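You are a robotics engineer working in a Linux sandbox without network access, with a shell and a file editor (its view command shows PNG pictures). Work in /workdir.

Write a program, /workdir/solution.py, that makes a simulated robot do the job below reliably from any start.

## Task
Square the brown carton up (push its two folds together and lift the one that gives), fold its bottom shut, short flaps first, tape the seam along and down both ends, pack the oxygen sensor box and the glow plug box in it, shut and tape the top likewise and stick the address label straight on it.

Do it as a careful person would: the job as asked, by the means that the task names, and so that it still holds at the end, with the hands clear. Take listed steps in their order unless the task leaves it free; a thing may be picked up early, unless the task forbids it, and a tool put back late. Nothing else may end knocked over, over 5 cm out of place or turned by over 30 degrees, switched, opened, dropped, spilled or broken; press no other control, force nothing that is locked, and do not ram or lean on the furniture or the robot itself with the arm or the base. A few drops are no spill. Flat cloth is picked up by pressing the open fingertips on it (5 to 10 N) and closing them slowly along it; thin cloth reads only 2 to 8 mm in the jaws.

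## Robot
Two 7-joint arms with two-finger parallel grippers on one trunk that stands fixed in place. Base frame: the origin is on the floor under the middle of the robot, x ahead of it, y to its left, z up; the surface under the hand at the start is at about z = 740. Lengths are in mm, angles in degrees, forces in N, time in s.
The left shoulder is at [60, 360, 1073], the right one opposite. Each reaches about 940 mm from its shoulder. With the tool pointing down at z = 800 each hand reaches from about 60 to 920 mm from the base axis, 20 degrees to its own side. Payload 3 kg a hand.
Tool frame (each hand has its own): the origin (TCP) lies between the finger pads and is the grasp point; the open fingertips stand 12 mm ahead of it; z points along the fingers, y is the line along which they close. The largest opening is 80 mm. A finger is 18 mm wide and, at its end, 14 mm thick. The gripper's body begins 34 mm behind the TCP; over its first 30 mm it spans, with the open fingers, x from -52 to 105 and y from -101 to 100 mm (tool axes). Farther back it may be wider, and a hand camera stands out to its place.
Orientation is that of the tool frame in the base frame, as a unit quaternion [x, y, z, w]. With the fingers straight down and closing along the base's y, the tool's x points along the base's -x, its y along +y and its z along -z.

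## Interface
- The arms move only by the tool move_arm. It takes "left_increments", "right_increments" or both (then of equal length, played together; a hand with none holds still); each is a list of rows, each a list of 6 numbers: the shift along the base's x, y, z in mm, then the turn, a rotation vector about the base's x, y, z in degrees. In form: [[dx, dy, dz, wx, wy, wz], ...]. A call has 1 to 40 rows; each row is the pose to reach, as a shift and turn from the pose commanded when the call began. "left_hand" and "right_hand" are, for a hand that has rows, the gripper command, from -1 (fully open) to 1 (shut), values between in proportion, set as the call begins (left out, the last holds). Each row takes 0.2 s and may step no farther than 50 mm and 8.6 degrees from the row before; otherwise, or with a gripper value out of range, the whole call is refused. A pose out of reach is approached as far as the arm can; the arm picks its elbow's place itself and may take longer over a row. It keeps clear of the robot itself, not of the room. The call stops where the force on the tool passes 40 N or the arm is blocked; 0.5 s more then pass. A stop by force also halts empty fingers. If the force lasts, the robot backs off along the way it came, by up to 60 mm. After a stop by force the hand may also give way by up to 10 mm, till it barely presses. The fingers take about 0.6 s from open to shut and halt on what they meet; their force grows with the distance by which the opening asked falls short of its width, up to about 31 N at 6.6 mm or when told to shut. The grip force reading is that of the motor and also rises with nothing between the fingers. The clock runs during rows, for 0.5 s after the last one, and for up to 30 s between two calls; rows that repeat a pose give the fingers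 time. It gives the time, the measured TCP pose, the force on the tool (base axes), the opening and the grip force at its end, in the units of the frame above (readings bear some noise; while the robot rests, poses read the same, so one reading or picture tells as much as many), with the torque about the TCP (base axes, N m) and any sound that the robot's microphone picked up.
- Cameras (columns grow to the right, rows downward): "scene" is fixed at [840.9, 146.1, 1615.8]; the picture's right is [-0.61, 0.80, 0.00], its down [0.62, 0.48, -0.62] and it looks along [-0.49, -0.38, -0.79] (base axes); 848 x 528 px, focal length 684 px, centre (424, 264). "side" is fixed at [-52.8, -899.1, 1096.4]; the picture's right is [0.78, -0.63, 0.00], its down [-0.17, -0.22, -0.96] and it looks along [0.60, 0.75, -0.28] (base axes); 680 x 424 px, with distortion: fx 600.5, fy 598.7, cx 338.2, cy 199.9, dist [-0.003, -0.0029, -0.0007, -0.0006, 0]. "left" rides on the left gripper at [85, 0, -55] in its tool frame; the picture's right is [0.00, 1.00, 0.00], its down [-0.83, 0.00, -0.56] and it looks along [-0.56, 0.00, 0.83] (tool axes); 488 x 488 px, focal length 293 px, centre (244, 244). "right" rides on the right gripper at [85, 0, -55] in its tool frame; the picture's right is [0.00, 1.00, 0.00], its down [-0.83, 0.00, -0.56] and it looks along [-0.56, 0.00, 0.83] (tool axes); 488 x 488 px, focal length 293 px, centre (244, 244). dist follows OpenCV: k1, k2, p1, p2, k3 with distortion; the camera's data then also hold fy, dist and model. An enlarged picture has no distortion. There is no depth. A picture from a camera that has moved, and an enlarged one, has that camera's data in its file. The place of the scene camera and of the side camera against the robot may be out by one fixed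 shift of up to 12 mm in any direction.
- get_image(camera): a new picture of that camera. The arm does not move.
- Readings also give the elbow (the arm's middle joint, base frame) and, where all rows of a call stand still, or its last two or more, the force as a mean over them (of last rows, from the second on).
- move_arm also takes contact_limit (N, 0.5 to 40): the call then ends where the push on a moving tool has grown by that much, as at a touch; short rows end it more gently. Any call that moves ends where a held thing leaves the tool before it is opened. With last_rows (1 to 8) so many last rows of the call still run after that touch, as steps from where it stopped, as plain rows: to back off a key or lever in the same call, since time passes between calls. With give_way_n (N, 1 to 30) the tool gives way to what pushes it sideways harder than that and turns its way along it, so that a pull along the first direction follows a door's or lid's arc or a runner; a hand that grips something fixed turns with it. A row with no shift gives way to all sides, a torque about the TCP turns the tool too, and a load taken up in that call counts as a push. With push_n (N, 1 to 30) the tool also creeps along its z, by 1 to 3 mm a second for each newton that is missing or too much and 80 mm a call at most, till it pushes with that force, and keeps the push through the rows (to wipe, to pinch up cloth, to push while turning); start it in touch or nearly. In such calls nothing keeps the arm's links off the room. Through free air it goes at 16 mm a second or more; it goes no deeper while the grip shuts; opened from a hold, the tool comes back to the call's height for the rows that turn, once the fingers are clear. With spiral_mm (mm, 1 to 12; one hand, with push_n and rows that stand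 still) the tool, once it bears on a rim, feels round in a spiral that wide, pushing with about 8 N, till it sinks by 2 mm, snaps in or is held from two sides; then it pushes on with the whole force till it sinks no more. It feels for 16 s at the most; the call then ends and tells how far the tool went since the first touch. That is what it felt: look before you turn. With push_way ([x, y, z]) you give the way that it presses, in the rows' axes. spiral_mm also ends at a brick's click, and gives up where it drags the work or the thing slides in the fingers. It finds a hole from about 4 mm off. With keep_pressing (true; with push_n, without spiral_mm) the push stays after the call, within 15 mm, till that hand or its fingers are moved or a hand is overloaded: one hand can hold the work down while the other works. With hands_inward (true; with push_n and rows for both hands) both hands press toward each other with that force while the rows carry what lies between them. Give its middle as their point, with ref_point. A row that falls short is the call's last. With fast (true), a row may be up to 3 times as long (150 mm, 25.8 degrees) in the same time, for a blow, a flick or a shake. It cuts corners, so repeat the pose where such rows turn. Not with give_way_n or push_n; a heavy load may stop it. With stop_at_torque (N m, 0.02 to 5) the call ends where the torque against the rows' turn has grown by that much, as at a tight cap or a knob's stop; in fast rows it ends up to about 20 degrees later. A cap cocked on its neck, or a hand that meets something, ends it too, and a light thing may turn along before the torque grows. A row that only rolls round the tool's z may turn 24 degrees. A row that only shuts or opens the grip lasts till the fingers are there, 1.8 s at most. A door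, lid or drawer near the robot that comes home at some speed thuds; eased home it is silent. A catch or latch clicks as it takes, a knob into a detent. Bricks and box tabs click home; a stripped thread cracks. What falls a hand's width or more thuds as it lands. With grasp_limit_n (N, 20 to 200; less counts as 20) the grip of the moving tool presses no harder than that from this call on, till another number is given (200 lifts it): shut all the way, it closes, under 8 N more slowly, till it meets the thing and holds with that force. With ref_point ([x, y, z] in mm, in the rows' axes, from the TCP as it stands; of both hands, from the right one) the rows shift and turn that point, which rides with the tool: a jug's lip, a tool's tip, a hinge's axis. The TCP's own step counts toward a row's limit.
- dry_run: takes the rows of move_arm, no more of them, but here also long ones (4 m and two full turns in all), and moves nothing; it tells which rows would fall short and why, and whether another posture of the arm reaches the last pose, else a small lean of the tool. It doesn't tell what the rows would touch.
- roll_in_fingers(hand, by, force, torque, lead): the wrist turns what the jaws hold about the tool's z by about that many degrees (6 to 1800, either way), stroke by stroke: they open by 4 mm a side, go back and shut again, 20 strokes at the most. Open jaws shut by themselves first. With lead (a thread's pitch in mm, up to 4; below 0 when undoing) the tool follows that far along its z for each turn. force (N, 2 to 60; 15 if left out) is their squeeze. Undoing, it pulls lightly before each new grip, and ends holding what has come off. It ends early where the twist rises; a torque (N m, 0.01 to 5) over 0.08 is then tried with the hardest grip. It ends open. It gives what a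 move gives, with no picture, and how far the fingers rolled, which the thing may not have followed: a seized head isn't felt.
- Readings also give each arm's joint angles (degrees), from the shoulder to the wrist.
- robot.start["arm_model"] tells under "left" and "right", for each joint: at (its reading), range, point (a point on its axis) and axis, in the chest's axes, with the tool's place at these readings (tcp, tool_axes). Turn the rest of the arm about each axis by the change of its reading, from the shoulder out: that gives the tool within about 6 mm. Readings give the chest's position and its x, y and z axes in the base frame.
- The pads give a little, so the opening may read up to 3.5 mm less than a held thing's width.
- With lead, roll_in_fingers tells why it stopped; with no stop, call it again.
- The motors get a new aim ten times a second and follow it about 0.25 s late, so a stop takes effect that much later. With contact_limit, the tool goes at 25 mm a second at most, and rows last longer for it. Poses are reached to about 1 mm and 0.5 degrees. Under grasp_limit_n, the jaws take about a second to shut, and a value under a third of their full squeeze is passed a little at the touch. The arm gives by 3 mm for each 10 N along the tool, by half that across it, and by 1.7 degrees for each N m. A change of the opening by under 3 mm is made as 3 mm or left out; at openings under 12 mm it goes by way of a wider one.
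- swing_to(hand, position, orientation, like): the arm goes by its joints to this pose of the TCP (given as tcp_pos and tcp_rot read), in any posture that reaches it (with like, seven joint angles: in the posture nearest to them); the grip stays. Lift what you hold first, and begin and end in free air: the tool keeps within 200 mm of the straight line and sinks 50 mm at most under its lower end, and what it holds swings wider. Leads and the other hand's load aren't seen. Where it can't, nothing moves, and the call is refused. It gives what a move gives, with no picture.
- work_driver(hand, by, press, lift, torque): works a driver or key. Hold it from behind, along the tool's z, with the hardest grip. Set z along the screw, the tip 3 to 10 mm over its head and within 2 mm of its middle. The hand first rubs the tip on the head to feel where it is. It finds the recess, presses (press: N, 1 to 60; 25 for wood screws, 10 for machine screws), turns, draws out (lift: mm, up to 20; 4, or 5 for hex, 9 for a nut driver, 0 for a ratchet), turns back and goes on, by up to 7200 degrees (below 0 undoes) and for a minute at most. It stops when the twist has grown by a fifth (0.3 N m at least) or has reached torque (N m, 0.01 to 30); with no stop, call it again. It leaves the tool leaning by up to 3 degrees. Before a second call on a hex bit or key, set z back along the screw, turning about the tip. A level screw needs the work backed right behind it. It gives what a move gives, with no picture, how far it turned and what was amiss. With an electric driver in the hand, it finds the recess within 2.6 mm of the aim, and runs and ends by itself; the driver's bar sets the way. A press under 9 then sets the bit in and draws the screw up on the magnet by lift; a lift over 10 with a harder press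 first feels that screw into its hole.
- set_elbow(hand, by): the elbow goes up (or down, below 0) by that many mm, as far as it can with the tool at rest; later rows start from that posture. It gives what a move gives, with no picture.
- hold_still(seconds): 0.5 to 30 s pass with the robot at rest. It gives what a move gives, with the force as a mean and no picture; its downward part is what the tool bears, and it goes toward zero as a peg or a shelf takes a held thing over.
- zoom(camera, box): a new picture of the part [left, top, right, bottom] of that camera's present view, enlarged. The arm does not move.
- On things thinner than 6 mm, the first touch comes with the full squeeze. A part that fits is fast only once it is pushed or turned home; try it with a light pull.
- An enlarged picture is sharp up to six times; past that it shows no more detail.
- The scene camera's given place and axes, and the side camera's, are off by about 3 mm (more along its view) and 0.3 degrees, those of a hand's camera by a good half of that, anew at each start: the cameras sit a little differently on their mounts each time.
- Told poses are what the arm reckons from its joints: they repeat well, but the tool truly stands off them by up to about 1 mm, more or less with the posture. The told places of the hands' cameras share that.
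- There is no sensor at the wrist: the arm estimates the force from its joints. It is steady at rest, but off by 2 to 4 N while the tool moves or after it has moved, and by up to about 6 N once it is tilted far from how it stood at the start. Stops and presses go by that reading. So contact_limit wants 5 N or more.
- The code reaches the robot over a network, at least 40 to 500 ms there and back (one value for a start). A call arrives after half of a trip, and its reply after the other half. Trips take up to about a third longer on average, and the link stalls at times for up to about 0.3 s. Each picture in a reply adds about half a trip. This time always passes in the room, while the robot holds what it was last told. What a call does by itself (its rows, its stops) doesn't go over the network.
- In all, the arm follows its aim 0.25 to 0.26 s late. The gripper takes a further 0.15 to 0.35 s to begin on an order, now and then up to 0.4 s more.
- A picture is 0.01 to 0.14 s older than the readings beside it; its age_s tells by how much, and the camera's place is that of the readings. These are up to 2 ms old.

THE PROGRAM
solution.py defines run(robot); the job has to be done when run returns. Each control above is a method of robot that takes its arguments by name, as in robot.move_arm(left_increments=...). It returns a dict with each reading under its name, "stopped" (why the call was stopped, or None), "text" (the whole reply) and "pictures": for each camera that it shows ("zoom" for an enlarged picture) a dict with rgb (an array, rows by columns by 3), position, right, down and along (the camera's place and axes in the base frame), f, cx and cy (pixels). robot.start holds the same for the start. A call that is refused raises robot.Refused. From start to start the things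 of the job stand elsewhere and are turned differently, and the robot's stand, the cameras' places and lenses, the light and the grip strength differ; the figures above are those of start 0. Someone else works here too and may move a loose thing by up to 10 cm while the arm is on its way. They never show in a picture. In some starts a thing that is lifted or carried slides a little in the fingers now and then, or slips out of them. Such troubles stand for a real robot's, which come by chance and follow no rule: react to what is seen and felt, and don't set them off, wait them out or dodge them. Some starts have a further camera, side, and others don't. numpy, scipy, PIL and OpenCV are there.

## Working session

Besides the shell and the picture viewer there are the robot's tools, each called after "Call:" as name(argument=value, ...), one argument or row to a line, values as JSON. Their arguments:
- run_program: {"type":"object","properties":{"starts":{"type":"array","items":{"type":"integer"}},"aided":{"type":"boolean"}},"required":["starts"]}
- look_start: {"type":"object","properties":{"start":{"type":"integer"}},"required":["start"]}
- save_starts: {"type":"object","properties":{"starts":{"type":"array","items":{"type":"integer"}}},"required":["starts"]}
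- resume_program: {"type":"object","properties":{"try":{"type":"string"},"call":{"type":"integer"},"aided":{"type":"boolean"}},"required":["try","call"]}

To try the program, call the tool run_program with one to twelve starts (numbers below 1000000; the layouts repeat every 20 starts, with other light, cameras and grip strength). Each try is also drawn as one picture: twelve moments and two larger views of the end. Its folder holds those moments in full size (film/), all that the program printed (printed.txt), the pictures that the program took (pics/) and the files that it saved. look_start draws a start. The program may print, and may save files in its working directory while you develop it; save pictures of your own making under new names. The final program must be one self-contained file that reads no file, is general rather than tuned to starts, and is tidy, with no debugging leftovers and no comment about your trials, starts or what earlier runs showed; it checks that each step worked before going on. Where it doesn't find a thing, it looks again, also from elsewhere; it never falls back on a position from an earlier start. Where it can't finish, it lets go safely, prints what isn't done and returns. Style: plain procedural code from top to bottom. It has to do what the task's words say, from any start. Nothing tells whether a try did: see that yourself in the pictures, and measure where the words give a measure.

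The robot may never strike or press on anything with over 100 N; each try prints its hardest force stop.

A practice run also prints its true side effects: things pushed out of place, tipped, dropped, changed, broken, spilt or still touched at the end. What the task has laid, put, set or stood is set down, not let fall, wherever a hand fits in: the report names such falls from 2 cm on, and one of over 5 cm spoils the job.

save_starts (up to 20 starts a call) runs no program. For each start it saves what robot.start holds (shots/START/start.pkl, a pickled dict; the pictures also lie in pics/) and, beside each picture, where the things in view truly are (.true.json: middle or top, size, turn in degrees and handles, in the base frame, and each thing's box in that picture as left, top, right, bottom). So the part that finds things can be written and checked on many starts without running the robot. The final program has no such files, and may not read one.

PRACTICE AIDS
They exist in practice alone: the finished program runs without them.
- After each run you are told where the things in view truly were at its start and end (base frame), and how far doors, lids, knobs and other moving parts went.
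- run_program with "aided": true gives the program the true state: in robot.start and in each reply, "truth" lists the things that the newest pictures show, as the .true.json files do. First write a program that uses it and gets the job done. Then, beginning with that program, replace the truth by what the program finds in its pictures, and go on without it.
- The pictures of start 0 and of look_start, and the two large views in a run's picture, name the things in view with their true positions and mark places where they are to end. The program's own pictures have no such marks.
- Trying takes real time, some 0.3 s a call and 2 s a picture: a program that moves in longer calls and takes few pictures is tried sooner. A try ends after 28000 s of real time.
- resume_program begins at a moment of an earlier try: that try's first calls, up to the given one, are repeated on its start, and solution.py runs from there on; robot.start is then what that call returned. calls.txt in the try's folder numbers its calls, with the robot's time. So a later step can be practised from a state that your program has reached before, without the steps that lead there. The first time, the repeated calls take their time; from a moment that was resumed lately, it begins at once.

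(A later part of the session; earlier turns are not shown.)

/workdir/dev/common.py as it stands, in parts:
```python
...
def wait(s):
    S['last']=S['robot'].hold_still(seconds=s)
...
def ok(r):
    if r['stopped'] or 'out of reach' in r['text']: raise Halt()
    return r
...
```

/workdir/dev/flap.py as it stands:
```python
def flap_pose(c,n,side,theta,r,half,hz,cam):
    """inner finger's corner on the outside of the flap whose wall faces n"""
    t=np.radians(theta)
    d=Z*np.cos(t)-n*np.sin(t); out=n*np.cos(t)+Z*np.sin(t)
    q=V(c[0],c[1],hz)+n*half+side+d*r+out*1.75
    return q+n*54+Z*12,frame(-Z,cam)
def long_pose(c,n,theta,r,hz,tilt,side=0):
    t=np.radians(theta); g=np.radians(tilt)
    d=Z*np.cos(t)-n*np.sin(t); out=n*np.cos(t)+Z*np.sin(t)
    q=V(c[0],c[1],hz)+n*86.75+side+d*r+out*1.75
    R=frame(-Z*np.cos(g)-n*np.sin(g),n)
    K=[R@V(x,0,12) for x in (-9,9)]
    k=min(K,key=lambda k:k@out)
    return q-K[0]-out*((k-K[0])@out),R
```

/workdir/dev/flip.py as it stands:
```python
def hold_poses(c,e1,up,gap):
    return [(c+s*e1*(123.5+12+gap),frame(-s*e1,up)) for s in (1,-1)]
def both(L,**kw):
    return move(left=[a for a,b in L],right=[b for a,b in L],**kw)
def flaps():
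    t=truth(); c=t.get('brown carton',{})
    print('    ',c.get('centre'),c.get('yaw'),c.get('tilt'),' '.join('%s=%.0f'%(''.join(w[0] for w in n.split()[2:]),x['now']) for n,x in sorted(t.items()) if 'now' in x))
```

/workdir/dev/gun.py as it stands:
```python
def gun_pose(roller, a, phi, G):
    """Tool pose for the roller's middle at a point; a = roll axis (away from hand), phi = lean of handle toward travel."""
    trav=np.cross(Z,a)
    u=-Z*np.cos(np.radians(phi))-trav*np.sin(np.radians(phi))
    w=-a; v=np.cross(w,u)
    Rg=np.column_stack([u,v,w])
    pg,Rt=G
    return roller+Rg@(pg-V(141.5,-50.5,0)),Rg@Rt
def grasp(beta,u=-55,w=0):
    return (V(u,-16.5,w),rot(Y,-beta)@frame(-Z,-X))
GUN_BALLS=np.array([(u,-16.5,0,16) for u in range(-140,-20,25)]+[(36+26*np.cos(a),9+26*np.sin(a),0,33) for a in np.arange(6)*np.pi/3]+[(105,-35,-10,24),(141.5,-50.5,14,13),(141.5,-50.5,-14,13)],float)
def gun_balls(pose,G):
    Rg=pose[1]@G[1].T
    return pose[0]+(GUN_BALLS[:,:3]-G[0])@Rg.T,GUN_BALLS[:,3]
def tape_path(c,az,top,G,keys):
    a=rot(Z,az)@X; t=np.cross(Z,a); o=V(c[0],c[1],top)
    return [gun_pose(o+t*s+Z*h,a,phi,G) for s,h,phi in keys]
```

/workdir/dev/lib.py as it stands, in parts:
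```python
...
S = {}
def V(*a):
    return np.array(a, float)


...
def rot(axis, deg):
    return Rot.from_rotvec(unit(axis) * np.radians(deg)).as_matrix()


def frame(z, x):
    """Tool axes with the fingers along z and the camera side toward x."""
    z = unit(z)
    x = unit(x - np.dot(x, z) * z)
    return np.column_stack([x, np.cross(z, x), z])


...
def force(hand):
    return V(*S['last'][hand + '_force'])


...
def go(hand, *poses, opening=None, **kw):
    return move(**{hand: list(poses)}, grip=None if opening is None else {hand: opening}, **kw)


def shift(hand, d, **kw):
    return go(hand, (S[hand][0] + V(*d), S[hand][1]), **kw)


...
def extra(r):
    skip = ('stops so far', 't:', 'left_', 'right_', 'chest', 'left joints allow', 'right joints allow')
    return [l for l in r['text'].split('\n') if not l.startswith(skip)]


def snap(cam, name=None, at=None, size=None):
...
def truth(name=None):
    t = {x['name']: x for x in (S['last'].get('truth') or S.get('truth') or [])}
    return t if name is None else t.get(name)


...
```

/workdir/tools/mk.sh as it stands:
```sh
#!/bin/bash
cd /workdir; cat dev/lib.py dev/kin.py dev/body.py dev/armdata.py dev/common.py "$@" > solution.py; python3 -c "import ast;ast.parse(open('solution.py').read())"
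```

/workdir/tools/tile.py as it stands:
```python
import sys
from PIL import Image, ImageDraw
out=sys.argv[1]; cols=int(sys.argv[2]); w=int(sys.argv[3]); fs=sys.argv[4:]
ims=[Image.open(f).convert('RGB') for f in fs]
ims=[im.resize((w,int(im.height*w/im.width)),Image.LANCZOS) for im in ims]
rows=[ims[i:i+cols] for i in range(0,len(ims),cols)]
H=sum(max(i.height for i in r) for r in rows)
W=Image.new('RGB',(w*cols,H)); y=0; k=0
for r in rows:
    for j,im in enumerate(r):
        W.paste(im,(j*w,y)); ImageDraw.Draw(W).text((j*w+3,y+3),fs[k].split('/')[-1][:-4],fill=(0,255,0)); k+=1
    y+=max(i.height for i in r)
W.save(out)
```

Call:
resume_program(
  try="037_start4",
  call=102,
  aided=true,
)

```text
start 4: the program ran to its end; ended at 288 s after 20 calls; force stops 0; side effects: order gun is still touched; picture: runs/039_start4/film.png
truly, at the start (base frame, mm): brown carton middle [370.0, -165.0, 742.0], turned -90.0 degrees; oxygen sensor box middle [310.0, 40.0, 760.0], turned -2.0 degrees; brown carton inside top [325.0, -165.0, 828.0], turned -90.0 degrees; glow plug box middle [283.0, 150.0, 757.0], turned -118.0 degrees; address label middle [485.0, 90.0, 815.0], turned -90.0 degrees; brown carton back top flap middle [464.0, -335.0, 752.0], turned to 0.0 degrees (shut 90.0, open 0.0); leaflet middle [769.0, -250.0, 873.0], turned -90.0 degrees; brown carton back wall middle [370.0, -335.0, 752.0], turned to 178.0 degrees (shut 90.0, open 0.0); red tape gun middle [384.0, -586.0, 769.0], turned 10.0 degrees; brown carton front top flap middle [464.0, -165.0, 742.0], turned to 0.0 degrees (shut 90.0, open 0.0); label feeder middle [511.0, 90.0, 777.0], turned -90.0 degrees; brown carton left top flap middle [460.0, -130.0, 749.0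], turned to 0.0 degrees (shut 90.0, open 0.0); brown carton back bottom flap middle [276.0, -335.0, 752.0], turned to 0.0 degrees (shut 90.0, open 0.0); brown carton left wall middle [370.0, -130.0, 749.0], turned to 2.0 degrees (shut 90.0, open 0.0); brown carton front bottom flap middle [276.0, -165.0, 742.0], turned to 0.0 degrees (shut 90.0, open 0.0)
truly, at the end (base frame, mm): brown carton middle [354.0, -184.0, 876.0], turned -130.0 degrees; oxygen sensor box middle [310.0, 40.0, 760.0], turned -2.0 degrees; brown carton inside top [420.0, -240.0, 921.0], turned -130.0 degrees; glow plug box middle [283.0, 150.0, 757.0], turned -118.0 degrees; address label middle [485.0, 90.0, 815.0], turned -90.0 degrees; brown carton right bottom flap middle [370.0, -301.0, 923.0], turned to 90.0 degrees (shut 90.0, open 0.0); red tape gun middle [471.0, -181.0, 1080.0], turned -130.0 degrees; brown carton right wall middle [342.0, -334.0, 876.0], turned to 89.9 degrees (shut 90.0, open 0.0); brown carton back bottom flap middle [454.0, -268.0, 927.0], turned to 90.3 degrees (shut 90.0, open 0.0); brown carton front bottom flap middle [387.0, -212.0, 927.0], turned to 90.3 degrees (shut 90.0, open 0.0); brown carton back wall middle [487.0, -296.0, 876.0], turned to 90.1 degrees (shut 90.0, open 0.0); brown carton left bottom flap middle [471.0, -180.0, 923.0], turned to 90.0 degrees (shut 90.0, open 0.0); brown carton right top flap middle [342.0, -334.0, 787.0], turned to 0.0 degrees (shut 90.0, open 0.0); brown carton front top flap middle [355.0, -185.0, 783.0], turned to 1.1 degrees (shut 90.0, open 0.0); brown carton left wall middle [499.0, -147.0, 876.0], turned to 89.9 degrees (shut 90.0, open 0.0); brown carton left top flap middle [499.0, -147.0, 787.0], turned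 to 0.0 degrees (shut 90.0, open 0.0)
truly, parts that move: brown carton back top flap turns from 90 (shut) to 0 (open) degrees: 0 at the start, 0 to 0 on the way, 0 at the end; brown carton back wall turns from 90 (shut) to 0 (open) degrees: 178 at the start, 90.1 to 178 on the way, 90.1 at the end; brown carton front top flap turns from 90 (shut) to 0 (open) degrees: 0 at the start, 0 to 1.1 on the way, 1.1 at the end; brown carton left top flap turns from 90 (shut) to 0 (open) degrees: 0 at the start, 0 to 0 on the way, 0 at the end; brown carton back bottom flap turns from 90 (shut) to 0 (open) degrees: 0 at the start, 0 to 90.3 on the way, 90.3 at the end; brown carton left wall turns from 90 (shut) to 0 (open) degrees: 2 at the start, 2 to 89.9 on the way, 89.9 at the end; brown carton front bottom flap turns from 90 (shut) to 0 (open) degrees: 0 at the start, 0 to 90.3 on the way, 90.3 at the end; brown carton left bottom flap turns from 90 (shut) to 0 (open) degrees: 87.5 at the start, 87.5 to 90 on the way, 90 at the end
(-129, 0, -10) Fr t-5.9 z0.9 o 22.0 Fl t0.6 z11.6 [[551.0, -86.0, 1156.0]] [900.0, 1222.0] ['heard: rip'][90.3, 90.3] [354.0, -185.0, 877.0]
(-129, 6, -10) Fr t-2.8 z0.8 o 22.0 Fl t-1.4 z12.1 [[551.0, -86.0, 1161.0]] [903.0, 1228.0] ['heard: rip'][90.3, 90.3] [354.0, -185.0, 876.0]
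(-127, 11, -10) Fr t-0.2 z-0.6 o 22.0 Fl t-1.3 z12.2 [[549.0, -87.0, 1165.0]] [907.0, 1232.0] [][90.3, 90.3] [354.0, -185.0, 876.0]
(-122, 15, -10) Fr t-1.3 z-0.6 o 22.0 Fl t-1.1 z11.9 [[546.0, -91.0, 1169.0]] [911.0, 1237.0] [][90.3, 90.3] [355.0, -185.0, 876.0]
(-118, 15, -10) Fr t-1.3 z-0.6 o 22.0 Fl t-1.3 z11.9 [[544.0, -94.0, 1169.0]] [911.0, 1237.0] [][90.3, 90.3] [355.0, -185.0, 876.0]
(-118, 13, -10) Fr t-1.2 z-0.3 o 22.0 Fl t-1.2 z12.3 [[544.0, -94.0, 1167.0]] [909.0, 1235.0] [][90.3, 90.3] [355.0, -185.0, 876.0]
(-118, 11, -10) Fr t-1.3 z0.0 o 22.0 Fl t-1.0 z11.8 [[543.0, -94.0, 1165.0]] [907.0, 1233.0] [][90.3, 90.3] [355.0, -185.0, 876.0]
(-105, 11, -8) Fr t-0.9 z-0.3 o 22.0 Fl t-1.7 z11.8 [[530.0, -110.0, 1167.0]] [911.0, 1234.0] [][90.3, 90.3] [355.0, -185.0, 876.0]
(-90, 11, -6) Fr t-2.5 z-0.4 o 22.0 Fl t-1.2 z11.7 [[516.0, -127.0, 1169.0]] [914.0, 1235.0] [][90.3, 90.3] [355.0, -185.0, 876.0]
(-75, 10, -4) Fr t-1.8 z3.4 o 22.0 Fl t-1.4 z12.1 [[501.0, -145.0, 1171.0]] [918.0, 1235.0] ['heard: snap, rip'][90.3, 90.3] [355.0, -185.0, 876.0]
(-60, 9, -2) Fr t-1.2 z5.4 o 22.0 Fl t-1.0 z11.5 [[485.0, -162.0, 1173.0]] [921.0, 1236.0] ['heard: rip'][90.3, 90.3] [355.0, -185.0, 876.0]
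(-45, 9, 0) Fr t-2.6 z7.0 o 22.0 Fl t-1.3 z12.0 [[471.0, -181.0, 1174.0]] [925.0, 1236.0] ['heard: rip'][90.3, 90.3] [355.0, -185.0, 876.0]
(-30, 9, 0) Fr t-1.2 z7.9 o 22.0 Fl t-1.1 z11.6 [[461.0, -192.0, 1174.0]] [925.0, 1236.0] [][90.3, 90.3] [355.0, -185.0, 876.0]
left up Fr t-0.9 z8.0 o 22.0 Fl t0.3 z2.9 [[461.0, -192.0, 1174.0]] [925.0, 1236.0] [][90.3, 90.3] [354.0, -185.0, 876.0]
left up Fr t-0.8 z8.0 o 22.0 Fl t-0.7 z0.2 [[461.0, -192.0, 1174.0]] [925.0, 1236.0] [][90.3, 90.3] [354.0, -184.0, 876.0]
left up Fr t-0.8 z7.9 o 22.0 Fl t-0.1 z-0.4 [[461.0, -192.0, 1174.0]] [925.0, 1236.0] [][90.3, 90.3] [354.0, -184.0, 876.0]
left up Fr t-0.8 z7.8 o 22.0 Fl t-0.8 z0.3 [[462.0, -192.0, 1174.0]] [925.0, 1236.0] [][90.3, 90.3] [354.0, -184.0, 876.0]
```

```bash
cd /workdir; python3 tools/tile.py out/t.png 1 1000 runs/039*/v02*.png; tail -9 runs/039*/calls.txt | tr '\n' ';'
```

```text
114 279.9 s move_arm;115 281.5 s move_arm;116 281.8 s get_image;117 282.3 s zoom;118 283.9 s move_arm;119 285.1 s move_arm;120 286.4 s move_arm;121 287.8 s move_arm;122 288.2 s zoom;
```

View /workdir/out/t.png

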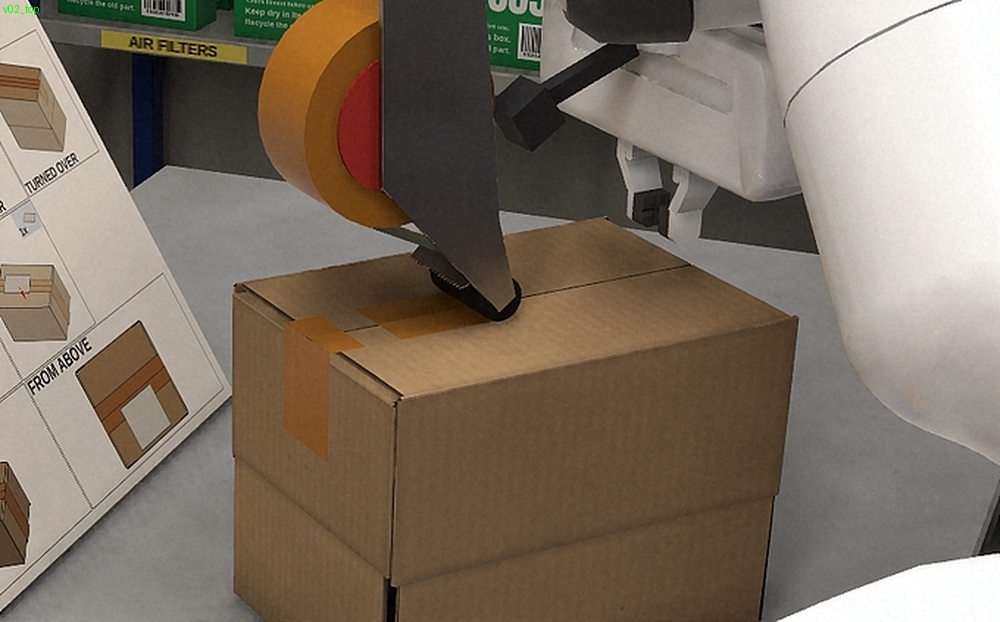

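```bash
cd /workdir
cat > dev/e19.py <<'E'
def info(tag):
    g=truth('red tape gun') or {}; t=rot(Z,230)@X; F=force('right'); L=force('left')
    print(tag,'Fr t%.1f z%.1f'%(F@t,F[2]),'o',S['last']['right_opening'],'Fl t%.1f z%.1f'%(L@t,L[2]),extra(S['last']),end=''); 
    tr=truth(); print([tr[n]['now'] for n in ('brown carton front bottom flap','brown carton back bottom flap') if n in tr],truth('brown carton')['centre'])
def main(robot):
    c=V(421,-241,876); G=grasp(25,-60,3)
    T=lambda *keys: tape_path(c,140,929,G,keys)
    t=rot(Z,230)@X; a=rot(Z,140)@X
    H=lambda s,l,z:(V(c[0],c[1],z+12)+t*s+a*l,frame(-Z,-t))
    if S['last']['right_opening']<10: return
    ok(go('right',*T((-30,18,0)),step=4)); info('gun up'); wait(3); info('waited')
    ok(go('right',*T((-30,9,0)),step=4)); info('gun down')
    ok(go('left',H(95,120,955),H(40,220,960),H(-80,220,960)))
    for k in ((0,9,8),(30,9,16),(60,9,26),(90,9,36),(115,9,45)):
        ok(go('right',*T(k),step=8,turn=3)); info(str(k))
    ok(go('left',H(-80,0,950),H(-80,0,922),step=20)); info('hold')
    for k in [(123.5+8*np.sin(x)-2*np.sin(x),9*np.cos(x),45+5*np.sin(x)) for x in np.linspace(0,np.pi/2,4)]+[(129.5,-20,50),(129.5,-40,50),(129.5,-55,50)]:
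        ok(go('right',*T(k),step=4,turn=3)); info(str(np.round(k)))
    snap('side','end',at=c+V(0,0,50),size=330)
    for s in (140,150,160,170,180,190):
        ok(go('right',*T((s,-55,50)),step=4,turn=3)); info('off %d'%s)
        if 'snap' in S['last']['text']: break
    snap('side','off',at=c+V(0,0,50),size=330); snap('left','off')
E
tools/mk.sh dev/flip.py dev/flap.py dev/gun.py dev/e19.py
```

```text
(no output)
```

Call:
resume_program(
  try="039_start4",
  call=121,
  aided=true,
)

```text
start 4: the program ran to its end; ended at 288 s after 0 calls; force stops 0; side effects: order carton back bottom is still touched; order carton front bottom is still touched; picture: runs/040_start4/film.png
truly, at the start (base frame, mm): brown carton middle [370.0, -165.0, 742.0], turned -90.0 degrees; oxygen sensor box middle [310.0, 40.0, 760.0], turned -2.0 degrees; brown carton inside top [325.0, -165.0, 828.0], turned -90.0 degrees; glow plug box middle [283.0, 150.0, 757.0], turned -118.0 degrees; address label middle [485.0, 90.0, 815.0], turned -90.0 degrees; brown carton back top flap middle [464.0, -335.0, 752.0], turned to 0.0 degrees (shut 90.0, open 0.0); leaflet middle [769.0, -250.0, 873.0], turned -90.0 degrees; brown carton back wall middle [370.0, -335.0, 752.0], turned to 178.0 degrees (shut 90.0, open 0.0); red tape gun middle [384.0, -586.0, 769.0], turned 10.0 degrees; brown carton front top flap middle [464.0, -165.0, 742.0], turned to 0.0 degrees (shut 90.0, open 0.0); label feeder middle [511.0, 90.0, 777.0], turned -90.0 degrees; brown carton left top flap middle [460.0, -130.0, 749.0], turned to 0.0 degrees (shut 90.0, open 0.0); brown carton back bottom flap middle [276.0, -335.0, 752.0], turned to 0.0 degrees (shut 90.0, open 0.0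); brown carton left wall middle [370.0, -130.0, 749.0], turned to 2.0 degrees (shut 90.0, open 0.0); brown carton front bottom flap middle [276.0, -165.0, 742.0], turned to 0.0 degrees (shut 90.0, open 0.0)
truly, at the end (base frame, mm): brown carton middle [354.0, -186.0, 876.0], turned -130.0 degrees; oxygen sensor box middle [310.0, 40.0, 760.0], turned -2.0 degrees; brown carton inside top [421.0, -241.0, 921.0], turned -130.0 degrees; glow plug box middle [283.0, 150.0, 757.0], turned -118.0 degrees; address label middle [485.0, 90.0, 815.0], turned -90.0 degrees; brown carton right bottom flap middle [370.0, -302.0, 924.0], turned to 88.6 degrees (shut 90.0, open 0.0); brown carton right wall middle [343.0, -335.0, 876.0], turned to 89.9 degrees (shut 90.0, open 0.0); brown carton back bottom flap middle [456.0, -272.0, 942.0], turned to 69.2 degrees (shut 90.0, open 0.0); brown carton front bottom flap middle [385.0, -212.0, 942.0], turned to 69.5 degrees (shut 90.0, open 0.0); brown carton back wall middle [487.0, -297.0, 876.0], turned to 90.1 degrees (shut 90.0, open 0.0); brown carton left bottom flap middle [471.0, -181.0, 924.0], turned to 88.6 degrees (shut 90.0, open 0.0); brown carton right top flap middle [342.0, -335.0, 787.0], turned to 0.0 degrees (shut 90.0, open 0.0); brown carton front top flap middle [354.0, -186.0, 783.0], turned to 0.4 degrees (shut 90.0, open 0.0); brown carton left wall middle [499.0, -148.0, 876.0], turned to 89.9 degrees (shut 90.0, open 0.0); brown carton left top flap middle [500.0, -148.0, 787.0], turned to -1.0 degrees (shut 90.0, open 0.0); leaflet middle [769.0, -251.0, 873.0], turned -90.0 degrees
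truly, parts that move: brown carton back top flap turns from 90 (shut) to 0 (open) degrees: 0 at the start, 0 to 0 on the way, 0 at the end; brown carton back wall turns from 90 (shut) to 0 (open) degrees: 178 at the start, 90.1 to 178 on the way, 90.1 at the end; brown carton front top flap turns from 90 (shut) to 0 (open) degrees: 0 at the start, 0 to 0.4 on the way, 0.4 at the end; brown carton left top flap turns from 90 (shut) to 0 (open) degrees: 0 at the start, -1 to 0 on the way, -1 at the end; brown carton back bottom flap turns from 90 (shut) to 0 (open) degrees: 0 at the start, 0 to 88.3 on the way, 69.2 at the end; brown carton left wall turns from 90 (shut) to 0 (open) degrees: 2 at the start, 2 to 89.9 on the way, 89.9 at the end; brown carton front bottom flap turns from 90 (shut) to 0 (open) degrees: 0 at the start, 0 to 88.4 on the way, 69.5 at the end; brown carton right bottom flap turns from 90 (shut) to 0 (open) degrees: 89.6 at the start, 88.6 to 89.6 on the way, 88.6 at the end
```

```bash
cd /workdir; python3 - <<'E'
s=open('dev/e19.py').read()
s=s.replace("    ok(go('right',*T((-30,18,0))","""    for k in [(-129,-10,-10),(-129,0,-10)]+[(-122-7*np.cos(x),9.5*np.sin(x),-10) for x in np.linspace(0,np.pi/2,5)[1:]]+[(-110,9.3,-8),(-90,9,-6),(-60,9,-3),(-30,9,0)]:
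        ok(go('right',*T(k),step=4)); info(str(np.round(k)))
    for dz in (8,22): ok(shift('left',(0,0,dz),step=4)); info('left up')
    ok(go('right',*T((-30,18,0))""")
open('dev/e19.py','w').write(s)
E
tools/mk.sh dev/flip.py dev/flap.py dev/gun.py dev/e19.py
```

```text
(no output)
```

Call:
resume_program(
  try="037_start4",
  call=102,
  aided=true,
)

```text
start 4: the program ran to its end; ended at 330 s after 39 calls; force stops 0; side effects: order carton back bottom is still touched; order carton front bottom is still touched; order gun is still touched; picture: runs/041_start4/film.png
truly, at the start (base frame, mm): brown carton middle [370.0, -165.0, 742.0], turned -90.0 degrees; oxygen sensor box middle [310.0, 40.0, 760.0], turned -2.0 degrees; brown carton inside top [325.0, -165.0, 828.0], turned -90.0 degrees; glow plug box middle [283.0, 150.0, 757.0], turned -118.0 degrees; address label middle [485.0, 90.0, 815.0], turned -90.0 degrees; brown carton back top flap middle [464.0, -335.0, 752.0], turned to 0.0 degrees (shut 90.0, open 0.0); leaflet middle [769.0, -250.0, 873.0], turned -90.0 degrees; brown carton back wall middle [370.0, -335.0, 752.0], turned to 178.0 degrees (shut 90.0, open 0.0); red tape gun middle [384.0, -586.0, 769.0], turned 10.0 degrees; brown carton front top flap middle [464.0, -165.0, 742.0], turned to 0.0 degrees (shut 90.0, open 0.0); label feeder middle [511.0, 90.0, 777.0], turned -90.0 degrees; brown carton left top flap middle [460.0, -130.0, 749.0], turned to 0.0 degrees (shut 90.0, open 0.0); brown carton back bottom flap middle [276.0, -335.0, 752.0], turned to 0.0 degrees (shut 90.0, open 0.0); brown carton left wall middle [370.0, -130.0, 749.0], turned to 2.0 degrees (shut 90.0, open 0.0); brown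 carton front bottom flap middle [276.0, -165.0, 742.0], turned to 0.0 degrees (shut 90.0, open 0.0)
truly, at the end (base frame, mm): brown carton middle [356.0, -186.0, 876.0], turned -130.0 degrees; oxygen sensor box middle [310.0, 40.0, 760.0], turned -2.0 degrees; brown carton inside top [423.0, -242.0, 921.0], turned -130.0 degrees; glow plug box middle [283.0, 150.0, 757.0], turned -118.0 degrees; address label middle [485.0, 90.0, 815.0], turned -90.0 degrees; brown carton left bottom flap middle [473.0, -182.0, 923.0], turned to 90.1 degrees (shut 90.0, open 0.0); brown carton left wall middle [501.0, -149.0, 876.0], turned to 89.9 degrees (shut 90.0, open 0.0); red tape gun middle [248.0, -446.0, 1003.0], turned 50.0 degrees; brown carton front bottom flap middle [389.0, -214.0, 927.0], turned to 90.3 degrees (shut 90.0, open 0.0); brown carton back bottom flap middle [456.0, -270.0, 927.0], turned to 90.3 degrees (shut 90.0, open 0.0); brown carton back wall middle [489.0, -298.0, 876.0], turned to 90.1 degrees (shut 90.0, open 0.0); brown carton right bottom flap middle [372.0, -302.0, 923.0], turned to 90.1 degrees (shut 90.0, open 0.0); brown carton left top flap middle [501.0, -149.0, 786.0], turned to 0.0 degrees (shut 90.0, open 0.0); brown carton front top flap middle [356.0, -186.0, 783.0], turned to -0.8 degrees (shut 90.0, open 0.0); brown carton right wall middle [344.0, -336.0, 876.0], turned to 89.9 degrees (shut 90.0, open 0.0); brown carton right top flap middle [344.0, -336.0, 787.0], turned to 0.0 degrees (shut 90.0, open 0.0)
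truly, parts that move: brown carton back top flap turns from 90 (shut) to 0 (open) degrees: 0 at the start, 0 to 0 on the way, 0 at the end; brown carton back wall turns from 90 (shut) to 0 (open) degrees: 178 at the start, 90.1 to 178 on the way, 90.1 at the end; brown carton front top flap turns from 90 (shut) to 0 (open) degrees: 0 at the start, -0.9 to 0.9 on the way, -0.8 at the end; brown carton left top flap turns from 90 (shut) to 0 (open) degrees: 0 at the start, 0 to 0 on the way, 0 at the end; brown carton back bottom flap turns from 90 (shut) to 0 (open) degrees: 0 at the start, 0 to 90.3 on the way, 90.3 at the end; brown carton left wall turns from 90 (shut) to 0 (open) degrees: 2 at the start, 2 to 89.9 on the way, 89.9 at the end; brown carton front bottom flap turns from 90 (shut) to 0 (open) degrees: 0 at the start, 0 to 90.3 on the way, 90.3 at the end; brown carton right bottom flap turns from 90 (shut) to 0 (open) degrees: 90 at the start, 90 to 90.1 on the way, 90.1 at the end
8.] Fr t-3.0 z3.7 o 22.0 Fl t-1.3 z11.7 [][90.3, 90.3] [354.0, -185.0, 876.0]
[-90   9  -6] Fr t-2.2 z5.5 o 22.0 Fl t-0.6 z11.7 ['heard: rip'][90.3, 90.3] [355.0, -185.0, 876.0]
[-60   9  -3] Fr t-1.8 z5.0 o 22.0 Fl t-1.4 z11.9 ['heard: rip, rip'][90.3, 90.3] [354.0, -185.0, 876.0]
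[-30   9   0] Fr t-1.5 z7.1 o 22.0 Fl t-1.1 z11.7 ['heard: rip'][90.3, 90.3] [354.0, -185.0, 876.0]
left up Fr t-1.3 z7.1 o 22.0 Fl t-0.2 z-0.4 [][90.3, 90.3] [354.0, -185.0, 876.0]
left up Fr t-1.2 z6.9 o 22.0 Fl t-0.9 z-1.3 [][90.3, 90.3] [354.0, -185.0, 876.0]
gun up Fr t0.0 z-1.8 o 22.0 Fl t-0.8 z-1.3 [][90.3, 90.3] [354.0, -185.0, 876.0]
waited Fr t-0.3 z-1.2 o 22.0 Fl t-0.8 z-1.1 [][90.3, 90.3] [354.0, -185.0, 876.0]
gun down Fr t-0.8 z6.0 o 22.0 Fl t-0.9 z-1.2 [][90.3, 90.3] [354.0, -185.0, 876.0]
(0, 9, 8) Fr t-4.4 z10.3 o 22.0 Fl t0.4 z-0.2 ['heard: rip, rip'][90.3, 90.3] [354.0, -185.0, 876.0]
(30, 9, 16) Fr t-3.2 z8.3 o 22.0 Fl t0.3 z-0.4 ['heard: rip'][90.3, 90.3] [354.0, -185.0, 876.0]
(60, 9, 26) Fr t-1.8 z10.5 o 22.0 Fl t0.5 z-0.3 ['heard: rip, rip'][90.3, 90.3] [354.0, -185.0, 876.0]
(90, 9, 36) Fr t-3.3 z6.8 o 22.0 Fl t0.5 z-0.6 ['heard: rip'][90.3, 90.3] [354.0, -185.0, 876.0]
(115, 9, 45) Fr t-5.4 z8.0 o 22.0 Fl t0.3 z-0.6 ['heard: rip'][90.3, 90.3] [354.0, -185.0, 877.0]
hold Fr t-4.1 z7.3 o 22.0 Fl t-3.3 z24.0 [][90.3, 90.3] [356.0, -186.0, 876.0]
[124.   9.  45.] Fr t-3.2 z-0.1 o 22.0 Fl t-3.1 z24.5 [][90.3, 90.3] [356.0, -186.0, 876.0]
[126.   8.  48.] Fr t-2.1 z-0.2 o 22.0 Fl t-3.4 z23.9 [][90.3, 90.3] [356.0, -186.0, 876.0]
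[129.   5.  49.] Fr t-2.4 z-0.8 o 22.0 Fl t-3.3 z24.2 [][90.3, 90.3] [356.0, -186.0, 876.0]
[130.   0.  50.] Fr t-1.8 z1.6 o 22.0 Fl t-3.1 z24.2 [][90.3, 90.3] [356.0, -186.0, 876.0]
[130. -20.  50.] Fr t0.8 z1.4 o 22.0 Fl t-3.0 z24.3 [][90.3, 90.3] [356.0, -186.0, 876.0]
[130. -40.  50.] Fr t0.2 z2.3 o 22.0 Fl t-2.9 z24.2 [][90.3, 90.3] [356.0, -186.0, 876.0]
[130. -55.  50.] Fr t0.1 z2.3 o 22.0 Fl t-2.8 z23.5 [][90.3, 90.3] [356.0, -186.0, 876.0]
off 140 Fr t-3.5 z1.1 o 22.0 Fl t-2.7 z23.7 [][90.3, 90.3] [356.0, -186.0, 876.0]
off 150 Fr t-2.2 z-0.1 o 22.0 Fl t-2.6 z23.6 [][90.3, 90.3] [356.0, -186.0, 876.0]
off 160 Fr t-2.0 z-0.5 o 22.0 Fl t-3.2 z24.0 [][90.3, 90.3] [356.0, -186.0, 876.0]
off 170 Fr t-2.4 z0.7 o 22.0 Fl t-3.1 z24.2 [][90.3, 90.3] [356.0, -186.0, 876.0]
off 180 Fr t-3.5 z1.0 o 22.0 Fl t-3.1 z24.0 [][90.3, 90.3] [356.0, -186.0, 876.0]
off 190 Fr t-3.3 z-0.2 o 22.0 Fl t-2.8 z24.5 [][90.3, 90.3] [356.0, -186.0, 876.0]
```

```bash
cd /workdir; head -8 runs/041*/printed.txt | cut -c1-110; python3 tools/tile.py out/t.png 3 600 runs/041*/v0*.png; tail -22 runs/041*/calls.txt | tr '\n' ';'
```

```text
[-129  -10  -10] Fr t-5.4 z-0.5 o 22.0 Fl t2.1 z11.7 ['heard: rip'][90.3, 90.3] [354.0, -186.0, 878.0]
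[-129    0  -10] Fr t-5.8 z0.7 o 22.0 Fl t0.4 z11.8 [][90.3, 90.3] [354.0, -185.0, 877.0]
[-128.    4.  -10.] Fr t-3.4 z3.3 o 22.0 Fl t-1.4 z11.9 ['heard: rip'][90.3, 90.3] [354.0, -185.0, 876.0]
[-127.    7.  -10.] Fr t-3.5 z0.1 o 22.0 Fl t-1.2 z11.9 [][90.3, 90.3] [354.0, -185.0, 876.0]
[-125.    9.  -10.] Fr t-2.7 z1.6 o 22.0 Fl t-1.1 z11.7 [][90.3, 90.3] [354.0, -185.0, 876.0]
[-122.   10.  -10.] Fr t-1.5 z1.0 o 22.0 Fl t-1.2 z11.5 [][90.3, 90.3] [354.0, -185.0, 876.0]
[-110.    9.   -8.] Fr t-3.0 z3.7 o 22.0 Fl t-1.3 z11.7 [][90.3, 90.3] [354.0, -185.0, 876.0]
[-90   9  -6] Fr t-2.2 z5.5 o 22.0 Fl t-0.6 z11.7 ['heard: rip'][90.3, 90.3] [355.0, -185.0, 876.0]
120 296.3 s move_arm;121 298.9 s move_arm;122 301.6 s move_arm;123 303.8 s move_arm;124 307.5 s move_arm;125 308.9 s move_arm;126 310.6 s move_arm;127 312.0 s move_arm;128 313.2 s move_arm;129 315.1 s move_arm;130 316.9 s move_arm;131 318.5 s move_arm;132 318.9 s get_image;133 319.3 s zoom;134 321.1 s move_arm;135 322.6 s move_arm;136 324.0 s move_arm;137 325.4 s move_arm;138 326.9 s move_arm;139 328.3 s move_arm;140 328.6 s zoom;141 329.3 s get_image;
```

View /workdir/out/t.png

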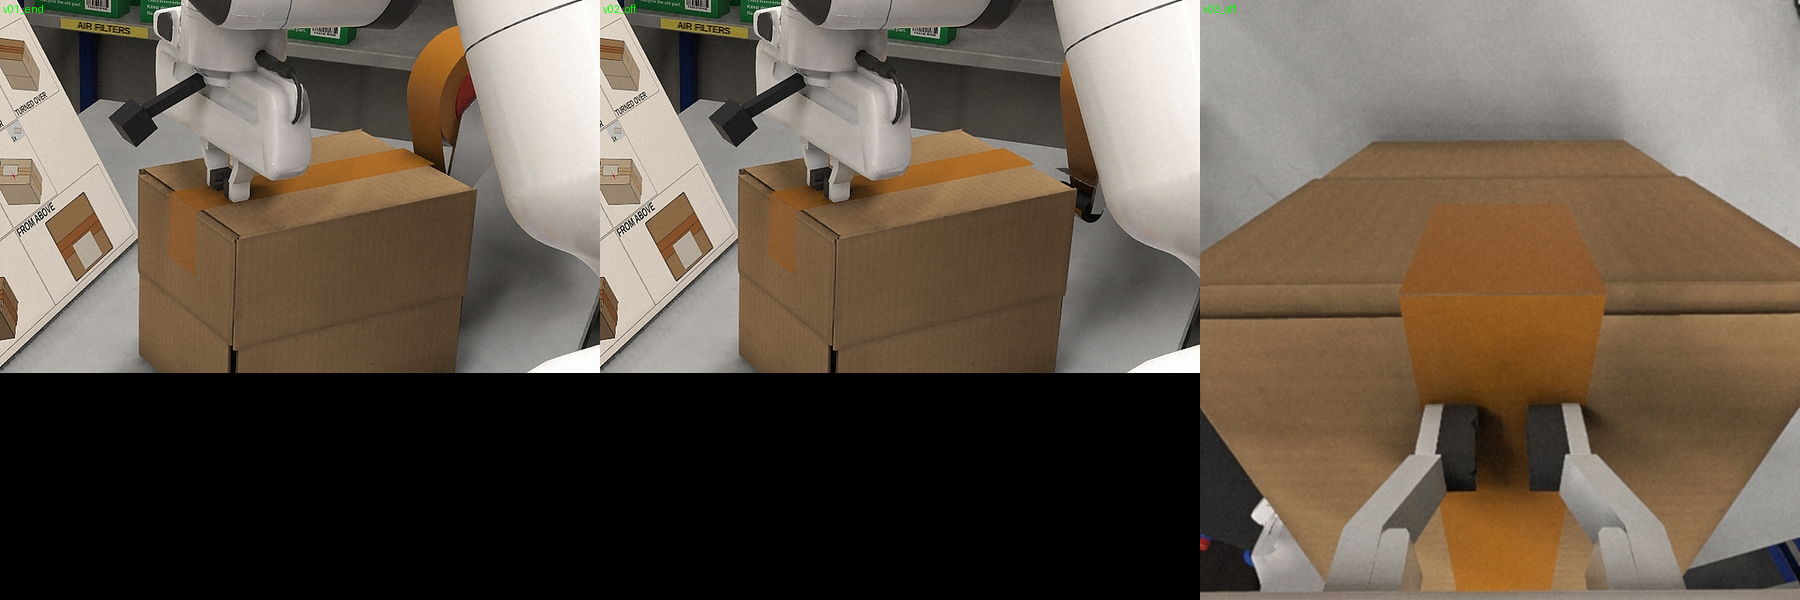

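```bash
cd /workdir; ls dev tools runs | head -120
```

```text
dev:
armdata.py
body.py
common.py
e1.py
e10.py
e11.py
e12.py
e13.py
e14.py
e15.py
e16.py
e17.py
e18.py
e19.py
e2.py
e3.py
e4.py
e5.py
e6.py
e7.py
e8.py
e9.py
flap.py
flip.py
gun.py
kin.py
lib.py
off.py
sq.py

runs:
002_start0
003_start1
004_start0
005_start4
006_start4
007_start4
008_start4
009_start4
010_start4
011_start4
012_start4
013_start3
014_start3
015_start4
016_start4
017_start4
018_start4
019_start4
020_start4
021_start4
022_start4
023_start4
024_start4
025_start4
026_start4
027_start4
028_start4
029_start4
030_start4
031_start4
032_start4
033_start4
034_start4
035_start4
036_start4
037_start4
038_start4
039_start4
040_start4
041_start4

tools:
draw.py
kin.py
layouts.py
mk.sh
rect.py
tile.py
truth_summary.py
```

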